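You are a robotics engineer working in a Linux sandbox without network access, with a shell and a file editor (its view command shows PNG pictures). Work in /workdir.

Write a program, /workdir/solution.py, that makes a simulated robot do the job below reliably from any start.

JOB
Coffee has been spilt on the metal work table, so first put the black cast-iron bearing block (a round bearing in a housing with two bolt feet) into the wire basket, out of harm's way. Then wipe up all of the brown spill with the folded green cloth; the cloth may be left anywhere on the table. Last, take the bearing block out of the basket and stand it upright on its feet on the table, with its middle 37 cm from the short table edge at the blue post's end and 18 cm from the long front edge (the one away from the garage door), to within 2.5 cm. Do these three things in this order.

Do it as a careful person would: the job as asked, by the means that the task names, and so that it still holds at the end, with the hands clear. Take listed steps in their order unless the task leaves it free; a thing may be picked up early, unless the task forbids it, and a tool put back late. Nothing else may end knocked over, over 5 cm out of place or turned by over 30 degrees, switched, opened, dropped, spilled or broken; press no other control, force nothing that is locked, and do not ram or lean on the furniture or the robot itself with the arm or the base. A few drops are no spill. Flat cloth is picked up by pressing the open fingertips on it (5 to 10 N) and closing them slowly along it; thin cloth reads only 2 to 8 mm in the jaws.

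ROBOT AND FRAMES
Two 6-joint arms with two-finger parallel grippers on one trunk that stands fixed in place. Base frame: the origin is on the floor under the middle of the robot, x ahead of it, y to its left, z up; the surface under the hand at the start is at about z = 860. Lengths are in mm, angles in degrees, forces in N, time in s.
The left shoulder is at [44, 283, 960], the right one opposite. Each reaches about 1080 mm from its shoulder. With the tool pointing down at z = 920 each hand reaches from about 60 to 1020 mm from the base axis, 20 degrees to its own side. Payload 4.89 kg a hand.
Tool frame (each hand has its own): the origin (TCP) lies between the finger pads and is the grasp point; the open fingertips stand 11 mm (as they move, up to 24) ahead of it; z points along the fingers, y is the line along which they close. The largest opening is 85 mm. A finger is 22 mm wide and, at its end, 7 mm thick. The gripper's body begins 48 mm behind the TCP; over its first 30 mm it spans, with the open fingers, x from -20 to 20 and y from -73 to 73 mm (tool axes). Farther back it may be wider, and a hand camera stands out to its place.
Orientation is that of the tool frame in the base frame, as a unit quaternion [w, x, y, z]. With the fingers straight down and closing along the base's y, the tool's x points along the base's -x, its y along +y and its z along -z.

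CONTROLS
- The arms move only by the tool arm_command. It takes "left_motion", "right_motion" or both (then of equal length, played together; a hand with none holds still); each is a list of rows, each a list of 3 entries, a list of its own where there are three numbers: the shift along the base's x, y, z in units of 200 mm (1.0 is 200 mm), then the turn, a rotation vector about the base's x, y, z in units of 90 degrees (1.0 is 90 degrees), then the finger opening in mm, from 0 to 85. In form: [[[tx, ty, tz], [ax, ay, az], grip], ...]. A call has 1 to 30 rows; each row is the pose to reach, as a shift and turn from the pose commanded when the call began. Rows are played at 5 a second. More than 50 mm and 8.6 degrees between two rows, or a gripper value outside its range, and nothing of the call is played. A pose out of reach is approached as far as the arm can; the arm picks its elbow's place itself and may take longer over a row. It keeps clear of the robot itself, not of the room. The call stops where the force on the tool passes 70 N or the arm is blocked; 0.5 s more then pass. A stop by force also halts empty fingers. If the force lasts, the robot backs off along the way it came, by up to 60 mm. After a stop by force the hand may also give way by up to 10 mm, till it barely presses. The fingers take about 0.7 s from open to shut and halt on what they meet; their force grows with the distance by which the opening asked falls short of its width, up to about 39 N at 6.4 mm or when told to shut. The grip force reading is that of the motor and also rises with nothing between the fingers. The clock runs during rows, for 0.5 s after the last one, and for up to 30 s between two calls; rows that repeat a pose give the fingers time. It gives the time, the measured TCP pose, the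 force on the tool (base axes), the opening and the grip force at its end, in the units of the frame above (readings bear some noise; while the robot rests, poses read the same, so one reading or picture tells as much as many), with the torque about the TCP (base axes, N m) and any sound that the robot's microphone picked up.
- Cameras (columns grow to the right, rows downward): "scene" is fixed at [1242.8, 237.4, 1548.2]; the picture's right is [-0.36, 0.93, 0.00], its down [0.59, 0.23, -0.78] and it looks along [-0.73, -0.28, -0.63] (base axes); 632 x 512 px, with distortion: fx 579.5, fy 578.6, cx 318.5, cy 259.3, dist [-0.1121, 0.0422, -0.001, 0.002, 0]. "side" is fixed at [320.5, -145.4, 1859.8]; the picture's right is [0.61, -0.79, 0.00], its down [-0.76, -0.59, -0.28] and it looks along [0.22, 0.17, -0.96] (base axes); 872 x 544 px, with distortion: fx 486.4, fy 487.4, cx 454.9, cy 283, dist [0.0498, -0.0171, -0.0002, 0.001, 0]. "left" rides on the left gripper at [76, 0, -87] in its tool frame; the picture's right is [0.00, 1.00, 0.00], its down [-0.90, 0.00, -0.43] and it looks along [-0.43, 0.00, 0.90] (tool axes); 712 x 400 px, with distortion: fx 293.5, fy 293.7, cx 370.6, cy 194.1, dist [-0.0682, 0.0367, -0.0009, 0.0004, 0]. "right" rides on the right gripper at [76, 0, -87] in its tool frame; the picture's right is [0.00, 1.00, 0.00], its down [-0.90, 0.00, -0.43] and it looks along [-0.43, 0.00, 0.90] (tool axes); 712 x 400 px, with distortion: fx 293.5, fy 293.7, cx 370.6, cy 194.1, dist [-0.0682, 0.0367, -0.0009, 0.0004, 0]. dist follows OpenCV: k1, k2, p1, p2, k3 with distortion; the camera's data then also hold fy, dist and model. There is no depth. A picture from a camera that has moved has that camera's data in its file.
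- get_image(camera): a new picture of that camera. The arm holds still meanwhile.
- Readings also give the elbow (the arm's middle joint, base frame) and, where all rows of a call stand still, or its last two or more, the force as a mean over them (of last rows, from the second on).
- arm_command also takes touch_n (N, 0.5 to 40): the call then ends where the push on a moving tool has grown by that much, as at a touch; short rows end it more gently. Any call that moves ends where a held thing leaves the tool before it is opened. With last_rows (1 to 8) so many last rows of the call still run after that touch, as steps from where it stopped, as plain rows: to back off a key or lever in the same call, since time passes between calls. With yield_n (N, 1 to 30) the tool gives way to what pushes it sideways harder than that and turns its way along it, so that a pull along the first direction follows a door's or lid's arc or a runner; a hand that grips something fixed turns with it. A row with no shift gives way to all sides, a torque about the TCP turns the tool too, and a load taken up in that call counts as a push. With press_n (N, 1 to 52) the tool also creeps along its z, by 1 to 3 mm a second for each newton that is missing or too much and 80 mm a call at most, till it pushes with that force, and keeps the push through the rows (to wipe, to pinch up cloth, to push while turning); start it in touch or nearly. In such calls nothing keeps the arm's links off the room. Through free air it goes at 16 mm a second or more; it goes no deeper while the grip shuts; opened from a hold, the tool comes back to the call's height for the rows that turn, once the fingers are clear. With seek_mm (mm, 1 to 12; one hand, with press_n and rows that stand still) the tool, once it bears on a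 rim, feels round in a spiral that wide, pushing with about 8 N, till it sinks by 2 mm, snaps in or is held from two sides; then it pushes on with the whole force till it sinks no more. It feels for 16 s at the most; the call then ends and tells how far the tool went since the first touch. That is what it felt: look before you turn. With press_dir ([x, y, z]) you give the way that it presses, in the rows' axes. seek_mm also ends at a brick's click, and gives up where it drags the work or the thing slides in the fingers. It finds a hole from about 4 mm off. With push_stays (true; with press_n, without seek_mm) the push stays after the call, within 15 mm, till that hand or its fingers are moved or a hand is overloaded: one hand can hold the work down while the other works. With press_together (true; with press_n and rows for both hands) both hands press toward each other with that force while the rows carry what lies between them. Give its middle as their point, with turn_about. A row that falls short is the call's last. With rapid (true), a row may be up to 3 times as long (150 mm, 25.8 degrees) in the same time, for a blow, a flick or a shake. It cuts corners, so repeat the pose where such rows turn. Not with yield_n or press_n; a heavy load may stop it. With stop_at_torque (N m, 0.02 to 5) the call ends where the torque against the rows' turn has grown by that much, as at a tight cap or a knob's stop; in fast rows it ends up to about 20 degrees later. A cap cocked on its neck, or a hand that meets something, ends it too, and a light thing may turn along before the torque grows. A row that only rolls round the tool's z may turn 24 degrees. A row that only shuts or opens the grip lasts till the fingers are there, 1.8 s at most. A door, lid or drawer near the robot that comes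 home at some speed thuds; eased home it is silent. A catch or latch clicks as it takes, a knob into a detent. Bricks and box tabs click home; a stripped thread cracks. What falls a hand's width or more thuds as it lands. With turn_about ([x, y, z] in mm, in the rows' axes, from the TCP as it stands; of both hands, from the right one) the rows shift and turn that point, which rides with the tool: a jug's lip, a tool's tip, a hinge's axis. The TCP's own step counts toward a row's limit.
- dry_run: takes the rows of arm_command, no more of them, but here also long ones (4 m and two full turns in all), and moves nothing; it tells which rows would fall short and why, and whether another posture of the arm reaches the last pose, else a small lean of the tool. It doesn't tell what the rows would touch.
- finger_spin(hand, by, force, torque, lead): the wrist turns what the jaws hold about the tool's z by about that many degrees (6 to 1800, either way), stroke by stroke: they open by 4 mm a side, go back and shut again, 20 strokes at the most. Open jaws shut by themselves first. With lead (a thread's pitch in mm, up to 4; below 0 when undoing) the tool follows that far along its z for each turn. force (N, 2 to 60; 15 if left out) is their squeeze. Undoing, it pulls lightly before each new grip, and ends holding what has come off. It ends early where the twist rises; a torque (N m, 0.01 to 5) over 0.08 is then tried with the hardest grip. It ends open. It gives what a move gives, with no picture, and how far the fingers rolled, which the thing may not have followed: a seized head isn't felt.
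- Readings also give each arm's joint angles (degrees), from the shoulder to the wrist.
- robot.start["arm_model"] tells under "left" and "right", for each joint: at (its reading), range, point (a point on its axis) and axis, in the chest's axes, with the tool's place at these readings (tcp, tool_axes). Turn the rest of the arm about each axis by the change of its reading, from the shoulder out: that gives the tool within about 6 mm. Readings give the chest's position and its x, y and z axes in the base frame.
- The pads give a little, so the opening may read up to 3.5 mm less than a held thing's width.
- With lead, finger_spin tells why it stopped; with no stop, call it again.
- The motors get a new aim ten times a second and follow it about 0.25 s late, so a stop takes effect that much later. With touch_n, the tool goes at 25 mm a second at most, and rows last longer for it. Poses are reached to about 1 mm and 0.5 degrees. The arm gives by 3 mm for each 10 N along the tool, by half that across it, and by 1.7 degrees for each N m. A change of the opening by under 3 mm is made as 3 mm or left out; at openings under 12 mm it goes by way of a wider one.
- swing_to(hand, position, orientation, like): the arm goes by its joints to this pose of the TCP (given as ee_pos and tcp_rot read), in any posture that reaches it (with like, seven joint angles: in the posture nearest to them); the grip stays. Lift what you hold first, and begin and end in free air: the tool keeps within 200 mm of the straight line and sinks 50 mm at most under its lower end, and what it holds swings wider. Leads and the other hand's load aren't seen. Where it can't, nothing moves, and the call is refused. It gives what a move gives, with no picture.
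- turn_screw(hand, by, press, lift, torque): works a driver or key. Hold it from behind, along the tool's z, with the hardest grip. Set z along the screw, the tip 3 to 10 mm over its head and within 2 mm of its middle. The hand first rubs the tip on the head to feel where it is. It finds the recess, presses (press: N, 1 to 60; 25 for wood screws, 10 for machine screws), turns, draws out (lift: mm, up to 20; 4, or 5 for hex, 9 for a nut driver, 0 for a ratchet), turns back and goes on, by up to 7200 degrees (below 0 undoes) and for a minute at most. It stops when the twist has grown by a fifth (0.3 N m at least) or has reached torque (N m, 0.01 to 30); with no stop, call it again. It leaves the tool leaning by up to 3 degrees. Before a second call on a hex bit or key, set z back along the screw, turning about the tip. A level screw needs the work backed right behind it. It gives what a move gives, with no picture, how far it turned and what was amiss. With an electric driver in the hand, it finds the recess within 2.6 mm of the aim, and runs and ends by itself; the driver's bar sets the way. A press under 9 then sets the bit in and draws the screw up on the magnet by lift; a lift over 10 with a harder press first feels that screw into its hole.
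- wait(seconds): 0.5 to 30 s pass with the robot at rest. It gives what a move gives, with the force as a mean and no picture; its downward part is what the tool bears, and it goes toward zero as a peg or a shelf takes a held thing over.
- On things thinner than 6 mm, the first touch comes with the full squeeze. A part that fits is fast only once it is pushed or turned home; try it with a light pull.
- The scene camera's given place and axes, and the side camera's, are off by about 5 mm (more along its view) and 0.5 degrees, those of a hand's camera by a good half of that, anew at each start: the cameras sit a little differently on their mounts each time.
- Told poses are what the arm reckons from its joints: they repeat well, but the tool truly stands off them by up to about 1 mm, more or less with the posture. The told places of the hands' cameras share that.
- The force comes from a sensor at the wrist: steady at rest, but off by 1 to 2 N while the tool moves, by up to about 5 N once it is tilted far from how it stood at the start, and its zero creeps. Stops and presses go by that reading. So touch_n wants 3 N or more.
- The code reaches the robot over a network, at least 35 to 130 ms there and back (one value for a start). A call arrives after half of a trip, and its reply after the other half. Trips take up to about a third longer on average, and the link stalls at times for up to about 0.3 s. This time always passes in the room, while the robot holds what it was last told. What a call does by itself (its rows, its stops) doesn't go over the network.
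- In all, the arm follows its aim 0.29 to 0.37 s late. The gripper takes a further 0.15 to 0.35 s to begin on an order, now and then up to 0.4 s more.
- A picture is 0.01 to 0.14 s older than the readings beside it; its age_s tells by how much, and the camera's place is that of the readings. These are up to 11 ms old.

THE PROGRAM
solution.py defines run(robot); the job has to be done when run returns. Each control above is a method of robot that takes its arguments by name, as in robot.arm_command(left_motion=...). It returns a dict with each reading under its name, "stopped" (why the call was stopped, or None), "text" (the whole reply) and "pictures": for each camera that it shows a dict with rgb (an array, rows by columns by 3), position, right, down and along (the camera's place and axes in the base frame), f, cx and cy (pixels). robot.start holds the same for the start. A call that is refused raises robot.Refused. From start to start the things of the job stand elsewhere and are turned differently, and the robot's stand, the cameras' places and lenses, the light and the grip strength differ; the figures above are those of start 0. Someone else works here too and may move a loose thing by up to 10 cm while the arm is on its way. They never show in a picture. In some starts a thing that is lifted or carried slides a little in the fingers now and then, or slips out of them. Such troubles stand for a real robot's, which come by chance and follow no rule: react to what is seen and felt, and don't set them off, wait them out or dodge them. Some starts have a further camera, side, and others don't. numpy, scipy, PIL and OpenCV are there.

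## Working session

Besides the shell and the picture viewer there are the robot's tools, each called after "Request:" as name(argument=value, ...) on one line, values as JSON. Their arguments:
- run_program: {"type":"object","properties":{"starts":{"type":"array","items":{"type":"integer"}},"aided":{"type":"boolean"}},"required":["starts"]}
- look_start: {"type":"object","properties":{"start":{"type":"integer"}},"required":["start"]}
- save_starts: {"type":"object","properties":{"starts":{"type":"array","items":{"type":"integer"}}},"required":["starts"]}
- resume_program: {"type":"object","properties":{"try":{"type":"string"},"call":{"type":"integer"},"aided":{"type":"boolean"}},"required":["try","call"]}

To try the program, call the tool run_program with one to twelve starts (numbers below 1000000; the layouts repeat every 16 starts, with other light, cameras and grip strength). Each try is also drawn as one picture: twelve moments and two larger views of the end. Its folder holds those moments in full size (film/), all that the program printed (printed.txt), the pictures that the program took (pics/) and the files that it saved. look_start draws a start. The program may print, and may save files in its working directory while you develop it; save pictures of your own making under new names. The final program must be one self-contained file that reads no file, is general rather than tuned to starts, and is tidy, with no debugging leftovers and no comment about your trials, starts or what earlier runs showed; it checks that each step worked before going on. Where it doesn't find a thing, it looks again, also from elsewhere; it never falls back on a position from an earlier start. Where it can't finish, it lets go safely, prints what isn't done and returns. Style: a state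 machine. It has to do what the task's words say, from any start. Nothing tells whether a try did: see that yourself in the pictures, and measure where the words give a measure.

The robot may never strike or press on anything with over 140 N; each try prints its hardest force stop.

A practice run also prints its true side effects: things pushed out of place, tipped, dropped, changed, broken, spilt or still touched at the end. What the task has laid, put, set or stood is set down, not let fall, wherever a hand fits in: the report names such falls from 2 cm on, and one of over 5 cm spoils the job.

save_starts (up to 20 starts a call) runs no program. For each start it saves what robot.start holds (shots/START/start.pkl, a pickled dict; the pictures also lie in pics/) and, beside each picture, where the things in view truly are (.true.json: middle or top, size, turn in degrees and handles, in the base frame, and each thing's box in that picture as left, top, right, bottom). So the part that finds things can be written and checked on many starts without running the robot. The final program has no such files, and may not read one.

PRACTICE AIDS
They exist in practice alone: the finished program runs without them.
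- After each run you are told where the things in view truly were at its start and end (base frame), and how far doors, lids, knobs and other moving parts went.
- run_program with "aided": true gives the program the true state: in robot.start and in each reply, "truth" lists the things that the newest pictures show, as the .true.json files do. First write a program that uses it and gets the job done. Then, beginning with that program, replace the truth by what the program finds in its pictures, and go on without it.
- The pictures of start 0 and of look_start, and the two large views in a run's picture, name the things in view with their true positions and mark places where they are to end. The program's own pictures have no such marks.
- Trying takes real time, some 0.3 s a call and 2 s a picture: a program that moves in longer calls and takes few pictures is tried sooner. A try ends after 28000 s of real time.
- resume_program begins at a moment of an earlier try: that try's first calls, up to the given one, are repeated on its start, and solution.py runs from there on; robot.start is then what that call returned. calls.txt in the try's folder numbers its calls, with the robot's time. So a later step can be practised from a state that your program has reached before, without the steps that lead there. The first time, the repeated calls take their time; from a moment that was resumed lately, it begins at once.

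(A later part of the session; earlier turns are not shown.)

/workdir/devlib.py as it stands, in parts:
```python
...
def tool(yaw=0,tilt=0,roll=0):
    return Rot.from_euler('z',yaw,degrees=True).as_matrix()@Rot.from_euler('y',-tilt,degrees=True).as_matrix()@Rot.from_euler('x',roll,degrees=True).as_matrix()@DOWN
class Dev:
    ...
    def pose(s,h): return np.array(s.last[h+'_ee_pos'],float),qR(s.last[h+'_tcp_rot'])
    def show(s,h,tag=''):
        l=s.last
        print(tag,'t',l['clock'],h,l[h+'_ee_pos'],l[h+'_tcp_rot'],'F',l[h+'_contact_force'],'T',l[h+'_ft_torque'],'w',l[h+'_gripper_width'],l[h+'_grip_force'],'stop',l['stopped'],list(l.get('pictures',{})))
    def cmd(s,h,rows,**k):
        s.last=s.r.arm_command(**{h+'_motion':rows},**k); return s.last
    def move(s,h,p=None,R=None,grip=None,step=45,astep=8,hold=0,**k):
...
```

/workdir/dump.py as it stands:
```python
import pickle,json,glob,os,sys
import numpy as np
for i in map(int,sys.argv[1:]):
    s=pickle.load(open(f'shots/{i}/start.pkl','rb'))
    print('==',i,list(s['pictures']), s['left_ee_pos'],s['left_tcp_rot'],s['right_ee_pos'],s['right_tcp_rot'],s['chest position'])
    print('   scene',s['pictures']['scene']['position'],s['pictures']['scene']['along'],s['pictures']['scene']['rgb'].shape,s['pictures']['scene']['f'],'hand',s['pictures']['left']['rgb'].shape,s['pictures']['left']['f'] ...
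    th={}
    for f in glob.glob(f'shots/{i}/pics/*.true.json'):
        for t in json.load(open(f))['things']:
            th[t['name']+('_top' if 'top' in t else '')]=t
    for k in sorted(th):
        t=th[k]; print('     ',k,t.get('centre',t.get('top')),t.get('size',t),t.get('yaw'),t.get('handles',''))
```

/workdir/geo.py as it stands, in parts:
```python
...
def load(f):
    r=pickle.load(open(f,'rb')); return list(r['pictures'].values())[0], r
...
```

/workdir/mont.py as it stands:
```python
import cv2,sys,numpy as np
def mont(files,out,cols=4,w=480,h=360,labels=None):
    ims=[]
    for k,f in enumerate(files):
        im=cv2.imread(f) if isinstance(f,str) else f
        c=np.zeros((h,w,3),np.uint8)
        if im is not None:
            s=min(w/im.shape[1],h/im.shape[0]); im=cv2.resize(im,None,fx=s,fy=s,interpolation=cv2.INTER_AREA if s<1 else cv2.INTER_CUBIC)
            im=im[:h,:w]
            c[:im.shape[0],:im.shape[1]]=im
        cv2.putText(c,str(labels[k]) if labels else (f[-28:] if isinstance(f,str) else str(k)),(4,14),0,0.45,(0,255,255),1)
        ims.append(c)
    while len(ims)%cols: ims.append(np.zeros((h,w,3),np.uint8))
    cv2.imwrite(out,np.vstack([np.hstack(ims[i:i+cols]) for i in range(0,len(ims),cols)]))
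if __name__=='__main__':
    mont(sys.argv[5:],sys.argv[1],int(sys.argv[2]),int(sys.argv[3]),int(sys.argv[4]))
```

View /workdir/v/a.png

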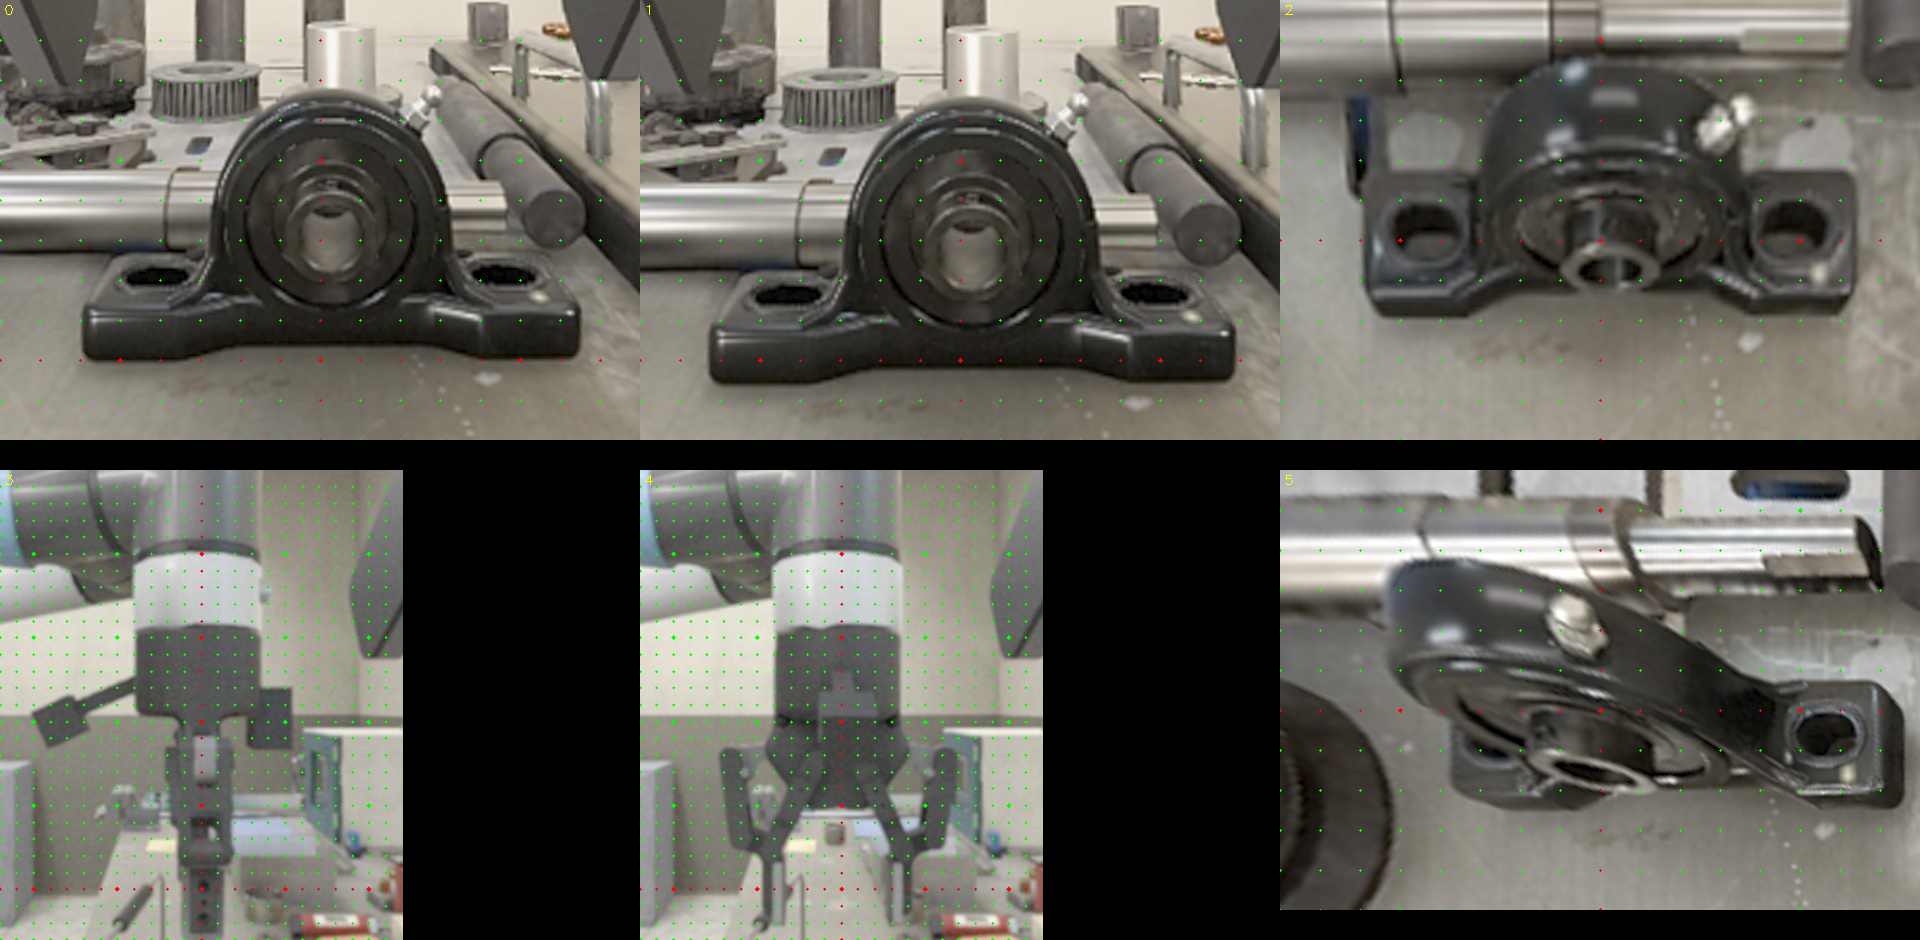

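View /workdir/v/b.png

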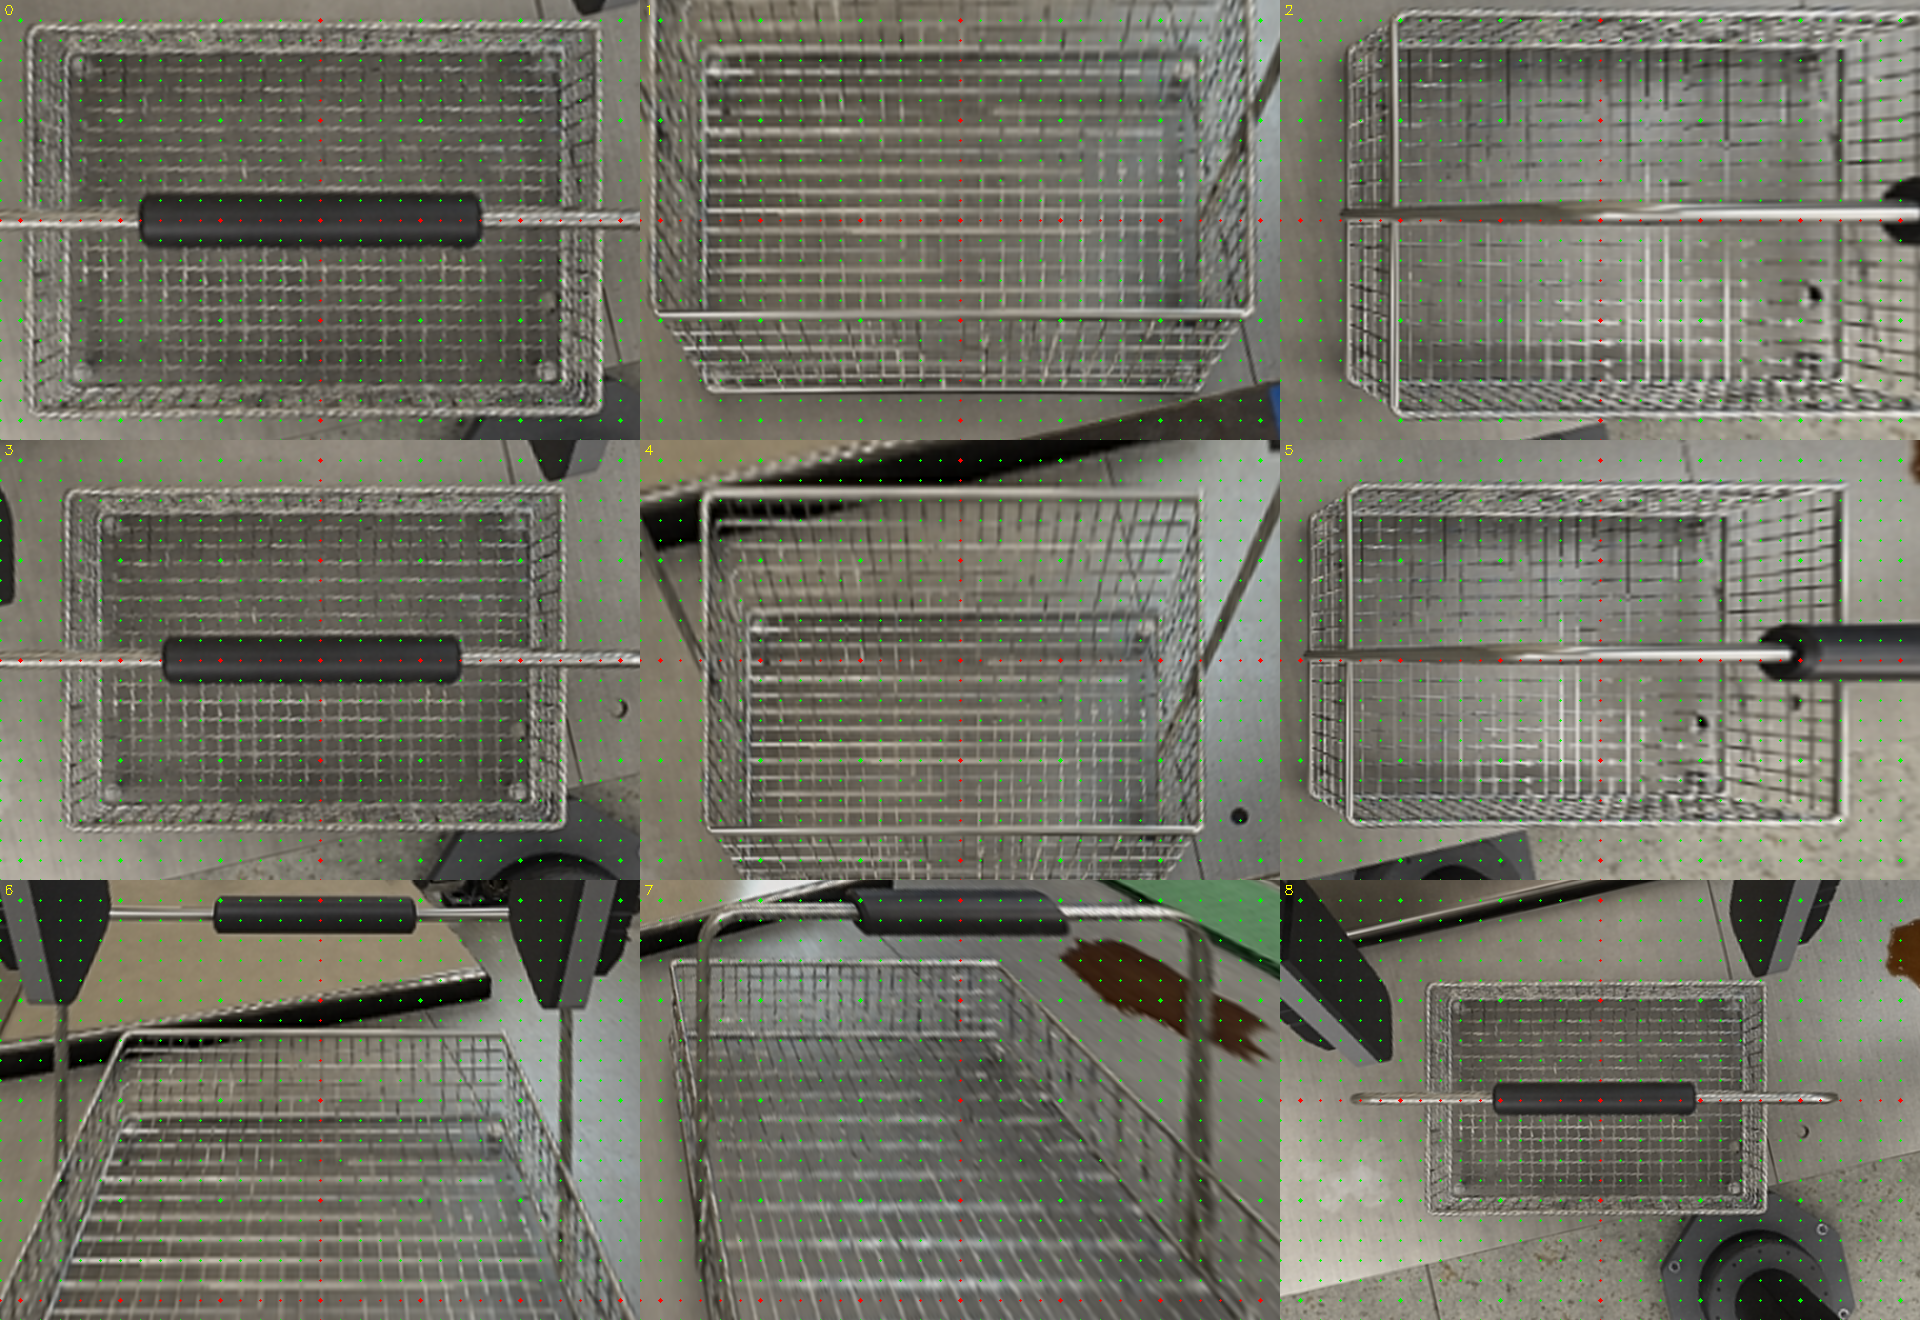

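```bash
cd /workdir
cat > x2.py <<'E'
def run(robot):
    d=Dev(robot)
    T={t['name']:t for t in robot.start['truth'] if 'centre' in t}
    B=np.array(T['black pillow block bearing']['centre']); K=T['wire parts basket']; C=np.array(T['folded cleaning cloth']['centre'])
    def tr(tag):
        for t in d.last['truth']:
            if 'centre' in t and t['name'] in('black pillow block bearing','wire parts basket','folded cleaning cloth'): print('   ',tag,t['name'],t['centre'],t.get('size'),t.get('yaw'),t.get('tilt'),t.get('foot_top_z'))
    def pic(c,tag):
        r=robot.get_image(camera=c); d.n+=1; pickle.dump(r,open(f'p{d.n:02d}_{c}_{tag}.pkl','wb')); d.last=r; tr(tag)
    d.move('left',[500,330,1150])
    R=tool(0,30); z=R[:,2]
    G=np.array([B[0],B[1],892])-13*z
    d.move('right',[650,-60,1200],tool(0,15))
    d.move('right',G-90*z,R); d.show('right','pre'); pic('right','pre')
    d.move('right',G,R,step=15); d.show('right','at'); pic('right','at')
    d.move('right',None,None,grip=0,hold=5); d.show('right','grip'); pic('right','grip')
    d.move('right',G+[0,0,30],R,step=10,hold=3); d.show('right','lift'); pic('right','lift'); pic('scene','lift')
    d.move('right',[650,0,1000],R); d.show('right','carry')
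    yaw=(K['yaw']+90)%180-90
    R2=tool(yaw,30); f=np.array([np.cos(np.radians(yaw)),np.sin(np.radians(yaw)),0]); k=np.array(K['centre'][:2]+[0])
    d.move('right',k-f*130+[0,200,1000],R2); d.show('right','carry')
    d.move('right',k-f*130+[0,0,1000],R2); d.show('right','carry'); pic('right','over')
    d.move('right',k-f*40+[0,0,990],R2,step=20); d.show('right','carry');pic('scene','over')
    d.move('right',k-f*25+[0,0,935],R2,step=15); d.show('right','carry')
    d.move('right',k-f*25+[0,0,905],R2,step=3,touch_n=5); d.show('right','down'); print(d.last['text'][:300]); pic('right','down'); pic('scene','down')
    d.move('right',None,None,grip=85,hold=4); d.show('right','open'); pic('right','open')
    p,_=d.pose('right')
    d.move('right',p-150*R2[:,2],R2,step=20); d.show('right','back'); pic('right','back')
    d.move('right',[400,-400,1200],tool(0,0))
    # cloth
    R=tool(0,0)
    d.move('left',[C[0],C[1],920],R); pic('left','c0')
    d.move('left',[C[0],C[1],860],R,step=4,touch_n=5); d.show('left','touch'); pic('left','c1')
    rows=[[[0,0,0],[0,0,0],g] for g in list(np.linspace(85,0,18))+[0,0,0]]
    d.cmd('left',rows,press_n=7); d.grip['left']=0; d.show('left','pinch'); print(d.last['text'][:400]); pic('left','c2'); pic('scene','c2')
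    p,_=d.pose('left')
    d.move('left',p+[0,0,40],R,step=10,hold=2); d.show('left','lift'); pic('scene','c3')
    d.move('left',p+[0,0,140],R,step=20,hold=2); d.show('left','lift'); pic('scene','c4'); pic('left','c4')
E
cat devlib.py x2.py > solution.py
cat > viewrun.py <<'E'
import pickle,glob,cv2,sys
from mont import mont
fs=sorted(glob.glob(glob.glob(f'runs/{sys.argv[1]}_*')[0]+'/p*.pkl'))
a=int(sys.argv[2]) if len(sys.argv)>2 else 0; b=int(sys.argv[3]) if len(sys.argv)>3 else 999
fs=fs[a:b]
ims=[list(pickle.load(open(f,'rb'))['pictures'].values())[0]['rgb'][...,::-1].copy() for f in fs]
mont(ims,'v/a.png',4,500,340,[f.split('/')[-1] for f in fs])
E
```

```text
(no output)
```

Request:
run_program(starts=[0], aided=true)

```text
start 0: the program crashed; ended at 6 s after 4 calls; force stops 0; side effects: folded cloth was laid on the spill, not wiped over it; picture: runs/003_start0/film.png
truly, at the start (base frame, mm): black pillow block bearing middle [873.0, 13.0, 893.0], turned -90.0 degrees; wire parts basket top [549.0, -279.0, 874.0], turned -167.0 degrees; folded cleaning cloth middle [631.0, 254.0, 870.0], turned 94.0 degrees; table front strip top [575.0, -420.0, 860.0], turned -90.0 degrees; wire parts basket middle [549.0, -279.0, 960.0], turned -167.0 degrees; split coupling cover middle [860.0, 276.0, 892.0], turned -90.0 degrees; dark v-belt sheave middle [855.0, 152.0, 872.0], turned -90.0 degrees
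truly, at the end (base frame, mm): black pillow block bearing middle [873.0, 13.0, 893.0], turned -90.0 degrees; wire parts basket top [549.0, -279.0, 874.0], turned -167.0 degrees; folded cleaning cloth middle [631.0, 254.0, 870.0], turned 94.0 degrees; table front strip top [575.0, -420.0, 860.0], turned -90.0 degrees; bearing inner ring middle [871.0, 13.0, 892.0], turned to 0.0 degrees (shut 0.0, open 360.0); dark v-belt sheave middle [855.0, 152.0, 872.0], turned -90.0 degrees; polished stepped shaft middle [922.0, 126.0, 873.0], turned -90.0 degrees; long puller jaw middle [978.0, 135.0, 868.0], turned to -0.0 degrees (shut -4.0, open 45.0); short puller jaw middle [999.0, 103.0, 868.0], turned to -0.0 degrees (shut -4.0, open 45.0); corroded stub shaft middle [1015.0, -61.0, 874.0], turned -90.0 degrees; two-jaw gear puller middle [1016.0, 133.0, 871.0], turned -146.0 degrees; split coupling cover middle [860.0, 276.0, 892.0], turned -90.0 degrees; brass terminal plate middle [1019.0, -171.0, 894.0], turned -90.0 degrees; puller forcing screw middle [1057.0, 161.0, 868.0], turned to 1440.0 degrees (shut 0.0, open 6912.0); flanged bronze bush middle [1062.0, -184.0, 896.0], turned -82.0 degrees; bright flanged hub middle [1132.0, 2.0, 886.0], turned -90.0 degrees
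truly, parts that move: bearing inner ring turns from 0 (shut) to 360 (open) degrees: 0 at the start, 0 to 0 on the way, 0 at the end; long puller jaw turns from -4 (shut) to 45 (open) degrees: -0 at the start, -0 to -0 on the way, -0 at the end; short puller jaw turns from -4 (shut) to 45 (open) degrees: -0 at the start, -0 to -0 on the way, -0 at the end; puller forcing screw turns from 0 (shut) to 6912 (open) degrees: 1440 at the start, 1440 to 1440 on the way, 1440 at the end
pre t 6.0 right [821.0, 13.1, 981.4] [0.26, 0.002, 0.965, 0.001] F [1.4, -0.6, -0.1] T [0.09, 0.12, 0.05] w 85.1 0.0 stop None []
    pre black pillow block bearing [873.0, 13.0, 893.0] [125.0, 32.0, 66.0] -90.0 0 [860.0, 926.0]
    pre folded cleaning cloth [631.0, 254.0, 870.0] [161.0, 168.0, 20.0] 94.0 0 [860.0, 880.0]
Traceback (most recent call last):
  File "solution.py", line 56, in run
    d.move('right',G,R,step=15); d.show('right','at'); pic('right','at')
    ~~~~~~^^^^^^^^^^^^^^^^^^^^^
  File "solution.py", line 20, in move
    p0,R0=s.pose(h)
          ~~~~~~^^^
  File "solution.py", line 13, in pose
    def pose(s,h): return np.array(s.last[h+'_ee_pos'],float),qR(s.last[h+'_tcp_rot'])
                                   ~~~~~~^^^^^^^^^^^^^
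KeyError: 'right_ee_pos'
```

```bash
cd /workdir; sed -i 's/d.last=r; tr(tag)/d.last["truth"]=r["truth"]; tr(tag)/' x2.py; cat devlib.py x2.py > solution.py
```

```text
(no output)
```

Request:
run_program(starts=[0], aided=true)

```text
start 0: the program ran to its end; ended at 52 s after 38 calls; force stops 0; side effects: folded cloth was laid on the spill, not wiped over it; picture: runs/004_start0/film.png
truly, at the start (base frame, mm): black pillow block bearing middle [873.0, 13.0, 893.0], turned -90.0 degrees; wire parts basket top [549.0, -279.0, 874.0], turned -167.0 degrees; folded cleaning cloth middle [631.0, 254.0, 870.0], turned 94.0 degrees; table front strip top [575.0, -420.0, 860.0], turned -90.0 degrees; wire parts basket middle [549.0, -279.0, 960.0], turned -167.0 degrees; split coupling cover middle [860.0, 276.0, 892.0], turned -90.0 degrees; dark v-belt sheave middle [855.0, 152.0, 872.0], turned -90.0 degrees
truly, at the end (base frame, mm): black pillow block bearing middle [701.0, 6.0, 893.0], turned -91.0 degrees; wire parts basket top [549.0, -279.0, 874.0], turned -167.0 degrees; folded cleaning cloth middle [674.0, 204.0, 870.0], turned 93.0 degrees; table front strip top [575.0, -420.0, 860.0], turned -90.0 degrees; split coupling cover middle [860.0, 276.0, 892.0], turned -90.0 degrees; bearing inner ring middle [699.0, 7.0, 892.0], turned to 2.4 degrees (shut 0.0, open 360.0); dark v-belt sheave middle [855.0, 152.0, 872.0], turned -90.0 degrees; wire parts basket middle [549.0, -279.0, 960.0], turned -167.0 degrees; polished stepped shaft middle [922.0, 126.0, 873.0], turned -90.0 degrees; long puller jaw middle [978.0, 135.0, 868.0], turned to -0.0 degrees (shut -4.0, open 45.0); short puller jaw middle [999.0, 103.0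, 868.0], turned to -0.0 degrees (shut -4.0, open 45.0); two-jaw gear puller middle [1016.0, 133.0, 871.0], turned -146.0 degrees
truly, parts that move: bearing inner ring turns from 0 (shut) to 360 (open) degrees: 0 at the start, -0.1 to 2.4 on the way, 2.4 at the end; long puller jaw turns from -4 (shut) to 45 (open) degrees: -0 at the start, -0 to -0 on the way, -0 at the end; short puller jaw turns from -4 (shut) to 45 (open) degrees: -0 at the start, -0 to -0 on the way, -0 at the end; puller forcing screw turns from 0 (shut) to 6912 (open) degrees: 1440 at the start, 1440 to 1440 on the way, 1440 at the end; puller screw point slides from 0 (shut) to 24 (open) mm: 5 at the start, 5 to 5 on the way, 5 at the end
folded cleaning cloth [673.0, 188.0, 870.0] [161.0, 168.0, 20.0] 94.0 0 [860.0, 880.0]
    c1 wire parts basket [549.0, -279.0, 960.0] [174.0, 261.0, 200.0] -167.0 0 [860.0, 1060.0]
pinch t 47.2 left [630.7, 254.1, 898.2] [0.0, 0.0, 1.0, 0.0] F [-1.9, -0.1, 7.3] T [-0.04, -0.01, 0.02] w 0.0 28.9 stop None []
clock: 47.2
left_ee_pos: [630.7, 254.1, 898.2]
left_tcp_rot: [0.0, 0.0, 1.0, 0.0]
left_contact_force: [-1.9, -0.1, 7.3]
left_mean force: [-1.43, -0.33, 8.15]
left_ft_torque: [-0.04, -0.01, 0.02]
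left_gripper_width: 0.0
left_grip_force: 28.9
left_joint angles: [3.2, 21.0, 0.0, 102.5, 123.6, 90.0, 3.2]
left_elbow: [212.0, 405.0, 1357.0]
right_ee_pos: [400.0, -399.9, 1200.1]
right_tcp_rot: [0.0, -0.0
    c2 black pillow block bearing [701.0, 6.0, 893.0] [125.0, 32.0, 66.0] -91.0 0 [860.0, 926.0]
    c2 folded cleaning cloth [674.0, 204.0, 867.0] [161.0, 168.0, 20.0] 93.0 0 [857.0, 877.0]
    c2 wire parts basket [549.0, -279.0, 960.0] [174.0, 261.0, 200.0] -167.0 0 [860.0, 1060.0]
    c2 black pillow block bearing [701.0, 6.0, 893.0] [125.0, 32.0, 66.0] -91.0 0 [860.0, 926.0]
    c2 folded cleaning cloth [674.0, 204.0, 867.0] [161.0, 168.0, 20.0] 93.0 0 [857.0, 877.0]
    c2 wire parts basket [549.0, -279.0, 960.0] [174.0, 261.0, 200.0] -167.0 0 [860.0, 1060.0]
lift t 48.7 left [630.6, 254.0, 923.1] [0.001, 0.0, 1.0, 0.001] F [-0.3, 0.1, -0.7] T [-0.01, -0.04, -0.01] w 0.0 31.4 stop stopped in row 3 (left hand): the held thing left the tool; the commanded pose is now the measured one []
    c3 black pillow block bearing [701.0, 6.0, 893.0] [125.0, 32.0, 66.0] -91.0 0 [860.0, 926.0]
    c3 folded cleaning cloth [674.0, 204.0, 870.0] [161.0, 168.0, 20.0] 93.0 0 [860.0, 880.0]
    c3 wire parts basket [549.0, -279.0, 960.0] [174.0, 261.0, 200.0] -167.0 0 [860.0, 1060.0]
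lift t 51.3 left [630.4, 254.3, 1038.4] [0.0, 0.0, 1.0, 0.001] F [-0.1, 0.1, -0.6] T [-0.02, -0.03, 0.0] w 0.0 31.2 stop None []
    c4 black pillow block bearing [701.0, 6.0, 893.0] [125.0, 32.0, 66.0] -91.0 0 [860.0, 926.0]
    c4 folded cleaning cloth [674.0, 204.0, 870.0] [161.0, 168.0, 20.0] 93.0 0 [860.0, 880.0]
    c4 wire parts basket [549.0, -279.0, 960.0] [174.0, 261.0, 200.0] -167.0 0 [860.0, 1060.0]
    c4 black pillow block bearing [701.0, 6.0, 893.0] [125.0, 32.0, 66.0] -91.0 0 [860.0, 926.0]
    c4 folded cleaning cloth [674.0, 204.0, 870.0] [161.0, 168.0, 20.0] 93.0 0 [860.0, 880.0]
    c4 wire parts basket [549.0, -279.0, 960.0] [174.0, 261.0, 200.0] -167.0 0 [860.0, 1060.0]
```

```bash
cd /workdir; grep -v "^    .*basket" runs/004_start0/printed.txt | cut -c1-260 | head -62 | grep -v cloth; python3 viewrun.py 004
```

```text
pre t 6.0 right [821.0, 13.1, 981.4] [0.26, 0.002, 0.965, 0.001] F [1.4, -0.6, -0.1] T [0.09, 0.12, 0.05] w 85.1 0.0 stop None []
    pre black pillow block bearing [873.0, 13.0, 893.0] [125.0, 32.0, 66.0] -90.0 0 [860.0, 926.0]
at t 8.3 right [866.9, 12.8, 903.4] [0.259, -0.002, 0.966, 0.001] F [1.5, -0.5, 0.3] T [0.08, 0.17, 0.05] w 85.1 0.0 stop None []
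    at black pillow block bearing [873.0, 13.0, 893.0] [125.0, 32.0, 66.0] -90.0 0 [860.0, 926.0]
grip t 11.1 right [866.4, 12.9, 906.3] [0.259, -0.002, 0.966, 0.001] F [0.9, -0.8, 5.0] T [0.09, 0.11, 0.06] w 65.2 35.7 stop None []
    grip black pillow block bearing [873.0, 13.0, 893.0] [125.0, 32.0, 66.0] -90.0 0 [860.0, 926.0]
lift t 13.3 right [867.1, 12.5, 928.2] [0.259, 0.001, 0.966, 0.002] F [1.7, -0.5, -6.7] T [0.09, 0.13, 0.05] w 59.7 33.4 stop None []
    lift black pillow block bearing [871.0, 13.0, 899.0] [125.0, 32.0, 66.0] -90.0 27 [862.0, 937.0]
    lift black pillow block bearing [871.0, 13.0, 899.0] [125.0, 32.0, 66.0] -90.0 27 [862.0, 937.0]
carry t 15.8 right [649.6, 0.6, 1002.4] [0.259, -0.001, 0.966, -0.001] F [2.1, -0.9, -0.1] T [0.13, 0.22, 0.07] w 0.0 23.2 stop stopped in row 6 (right hand): the held thing left the tool; the commanded pose is now the measured one []
carry t 17.8 right [422.4, -108.5, 999.8] [0.26, -0.108, 0.959, 0.029] F [1.9, -0.7, 0.1] T [0.07, 0.24, 0.09] w 0.0 31.5 stop None []
carry t 19.6 right [422.3, -307.3, 1000.0] [0.255, -0.11, 0.96, 0.03] F [1.4, -0.3, -0.5] T [0.03, 0.12, 0.04] w 0.0 31.0 stop None []
    over black pillow block bearing [701.0, 6.0, 893.0] [125.0, 32.0, 66.0] -91.0 0 [860.0, 926.0]
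carry t 21.6 right [509.9, -288.2, 990.2] [0.254, -0.109, 0.961, 0.029] F [1.0, -0.5, -0.4] T [0.06, 0.06, 0.05] w 0.0 31.5 stop None []
    over black pillow block bearing [701.0, 6.0, 893.0] [125.0, 32.0, 66.0] -91.0 0 [860.0, 926.0]
carry t 23.3 right [524.8, -285.4, 935.4] [0.259, -0.109, 0.959, 0.029] F [1.9, -0.6, -0.4] T [0.09, 0.17, 0.09] w 0.0 32.0 stop None []
down t 26.4 right [524.6, -284.5, 904.9] [0.259, -0.109, 0.959, 0.029] F [1.2, -0.4, 0.0] T [0.05, 0.14, 0.07] w 0.0 31.8 stop None []
clock: 26.4
left_ee_pos: [500.2, 329.8, 1149.8]
left_tcp_rot: [0.0, 0.0, 1.0, 0.0]
left_contact_force: [0.5, -0.4, -0.1]
left_ft_torque: [0.06, 0.07, 0.01]
left_gripper_width: 85.1
left_grip_force: 0.1
left_joint angles: [-5.8, -8.5, 0.0, 96.8, 88.3, 90.0, -5.8]
left_elbow: [-2.1, 407.0, 1380.0]
rig
    down black pillow block bearing [701.0, 6.0, 893.0] [125.0, 32.0, 66.0] -91.0 0 [860.0, 926.0]
    down black pillow block bearing [701.0, 6.0, 893.0] [125.0, 32.0, 66.0] -91.0 0 [860.0, 926.0]
open t 29.3 right [524.6, -284.5, 904.8] [0.259, -0.109, 0.959, 0.029] F [1.1, -0.3, 0.3] T [0.03, 0.13, 0.05] w 84.7 0.1 stop None []
    open black pillow block bearing [701.0, 6.0, 893.0] [125.0, 32.0, 66.0] -91.0 0 [860.0, 926.0]
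back t 31.9 right [451.0, -300.7, 1034.5] [0.257, -0.109, 0.96, 0.029] F [1.7, -0.4, -0.4] T [0.06, 0.17, 0.06] w 84.7 0.1 stop None []
    back black pillow block bearing [701.0, 6.0, 893.0] [125.0, 32.0, 66.0] -91.0 0 [860.0, 926.0]
    c0 black pillow block bearing [701.0, 6.0, 893.0] [125.0, 32.0, 66.0] -91.0 0 [860.0, 926.0]
touch t 38.9 left [631.2, 254.1, 890.3] [0.0, 0.0, 1.0, 0.0] F [0.0, -0.3, 0.0] T [0.05, -0.01, 0.0] w 85.1 0.2 stop stopped in row 10 (left hand): the force on the tool changed by as much as was asked; the commanded pose now lies on the row's line, as far alo
    c1 black pillow block bearing [701.0, 6.0, 893.0] [125.0, 32.0, 66.0] -91.0 0 [860.0, 926.0]
pinch t 47.2 left [630.7, 254.1, 898.2] [0.0, 0.0, 1.0, 0.0] F [-1.9, -0.1, 7.3] T [-0.04, -0.01, 0.02] w 0.0 28.9 stop None []
clock: 47.2
left_ee_pos: [630.7, 254.1, 898.2]
left_tcp_rot: [0.0, 0.0, 1.0, 0.0]
left_contact_force: [-1.9, -0.1, 7.3]
left_mean force: [-1.43, -0.33, 8.15]
left_ft_torque: [-0.04, -0.01, 0.02]
left_gripper_width: 0.0
left_grip_force: 28.9
left_joint angles: [3.2, 21.0, 0.0, 102.5, 123.6, 90.0, 3.2]
left_elbow: [212.0, 405.0, 1357.0]
right_ee_pos: [400.0, -399.9, 1200.1]
right_tcp_rot: [0.0, -0.0
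```

View /workdir/v/a.png

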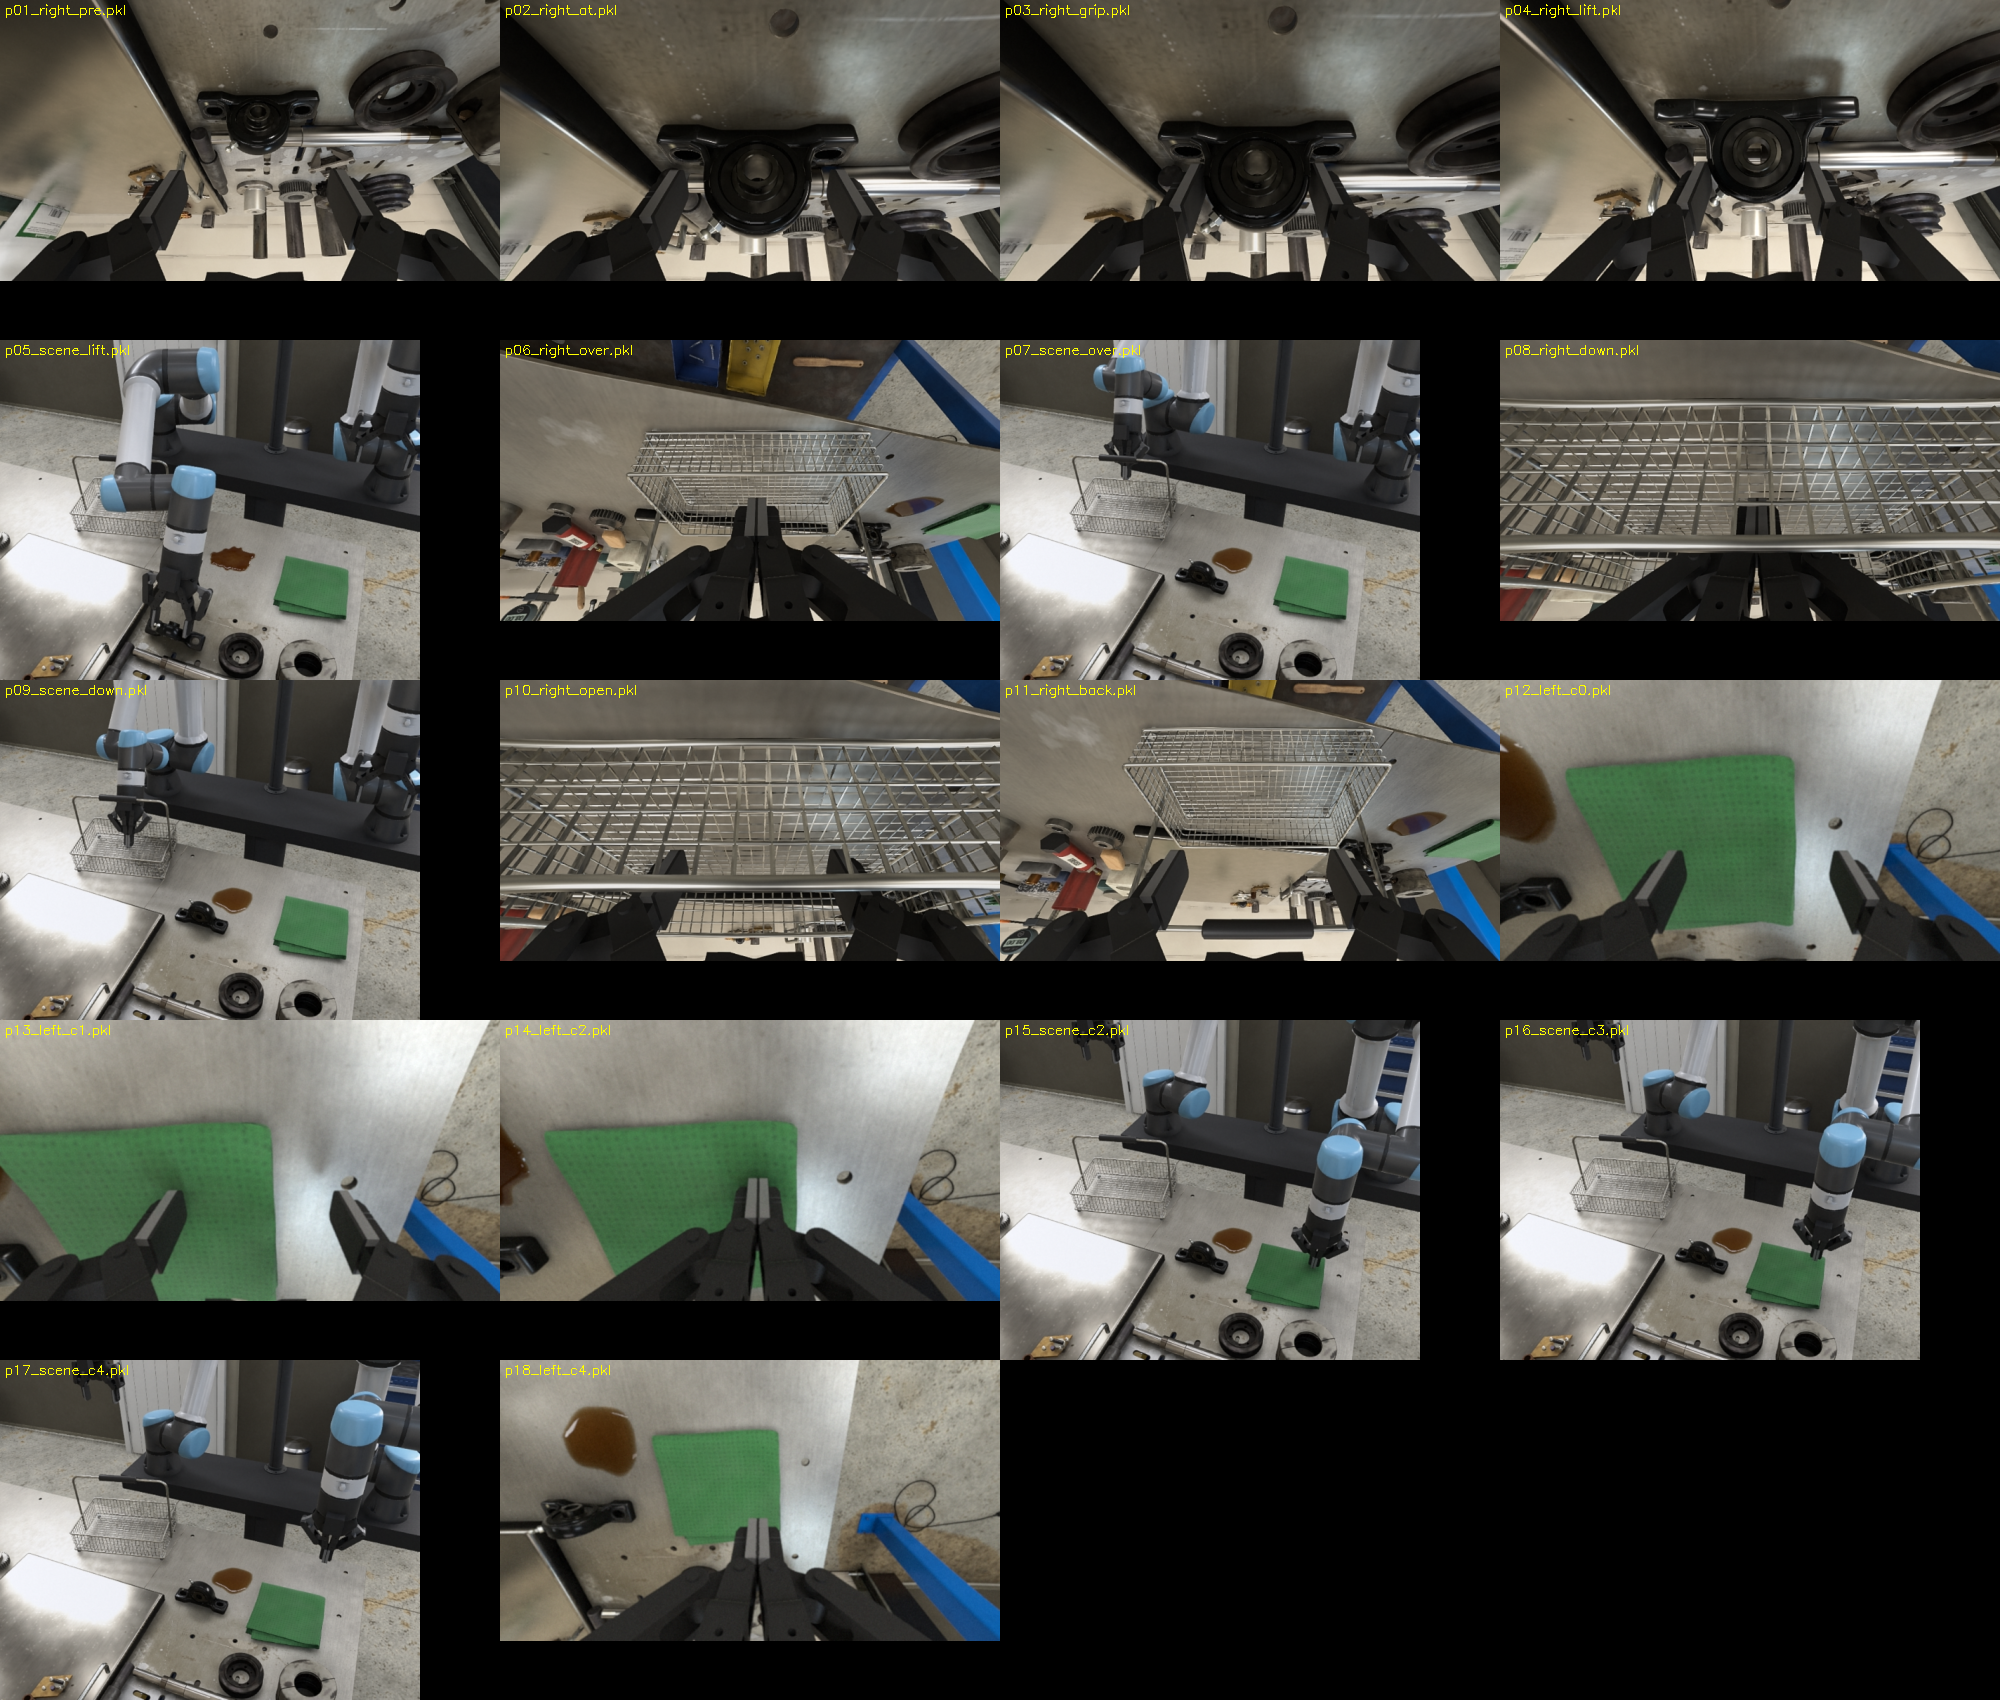

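```bash
cd /workdir; cat > x3.py <<'E'
def run(robot):
    d=Dev(robot); h='left'
    def blk(tag,c='scene'):
        r=robot.get_image(camera=c); d.n+=1; pickle.dump(r,open(f'p{d.n:02d}_{c}_{tag}.pkl','wb'))
        for t in r['truth']:
            if t['name']=='black pillow block bearing':
                p,_=d.pose(h); l=d.last
                print(tag,t['centre'],t['yaw'],t['tilt'],t['foot_top_z'],'rel',np.round(t['centre']-p,1),'w',l[h+'_gripper_width'],l[h+'_grip_force'],'F',l[h+'_contact_force'],(l['stopped'] or '')[:70]); return t
    d.move('right',[400,-400,1200])
    d.move(h,[700,150,1100])
    for kind,tilt,back,dx in [('C',35,36,0),('A',30,13,0),('A',30,16,0),('A',10,14,0),('A',30,15,5)]:
        t=blk('== %s %s %s %s'%(kind,tilt,back,dx))
        if t['tilt']>10: break
        yaw=t['yaw']+90
        R=tool(yaw if kind=='A' else yaw-90,tilt); z=R[:,2]
        G=np.array([t['centre'][0]+dx,t['centre'][1],892])-back*z
        g=85 if kind=='A' else 55
        d.move(h,G-70*z+[0,0,30],R,grip=g)
        d.move(h,G,R,step=20)
        d.move(h,None,None,grip=0,hold=5); blk('grip',h)
        d.move(h,G+[0,0,25],R,step=5,hold=2); blk('lift',h)
        rows=[[[x/200,y/200,0],[0,0,0],0] for x,y in [(-30,0),(-60,0),(-30,0),(0,0),(-20,20),(-20,-10),(0,0)]*3]
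        d.cmd(h,rows); blk('shake',h)
        d.move(h,G-[0,0,5],R,step=4,touch_n=8); blk('down',h)
        d.move(h,None,None,grip=g,hold=4)
        d.move(h,G-70*z+[0,0,60],R,step=20)
E
cat devlib.py x3.py > solution.py
```

```text
(no output)
```

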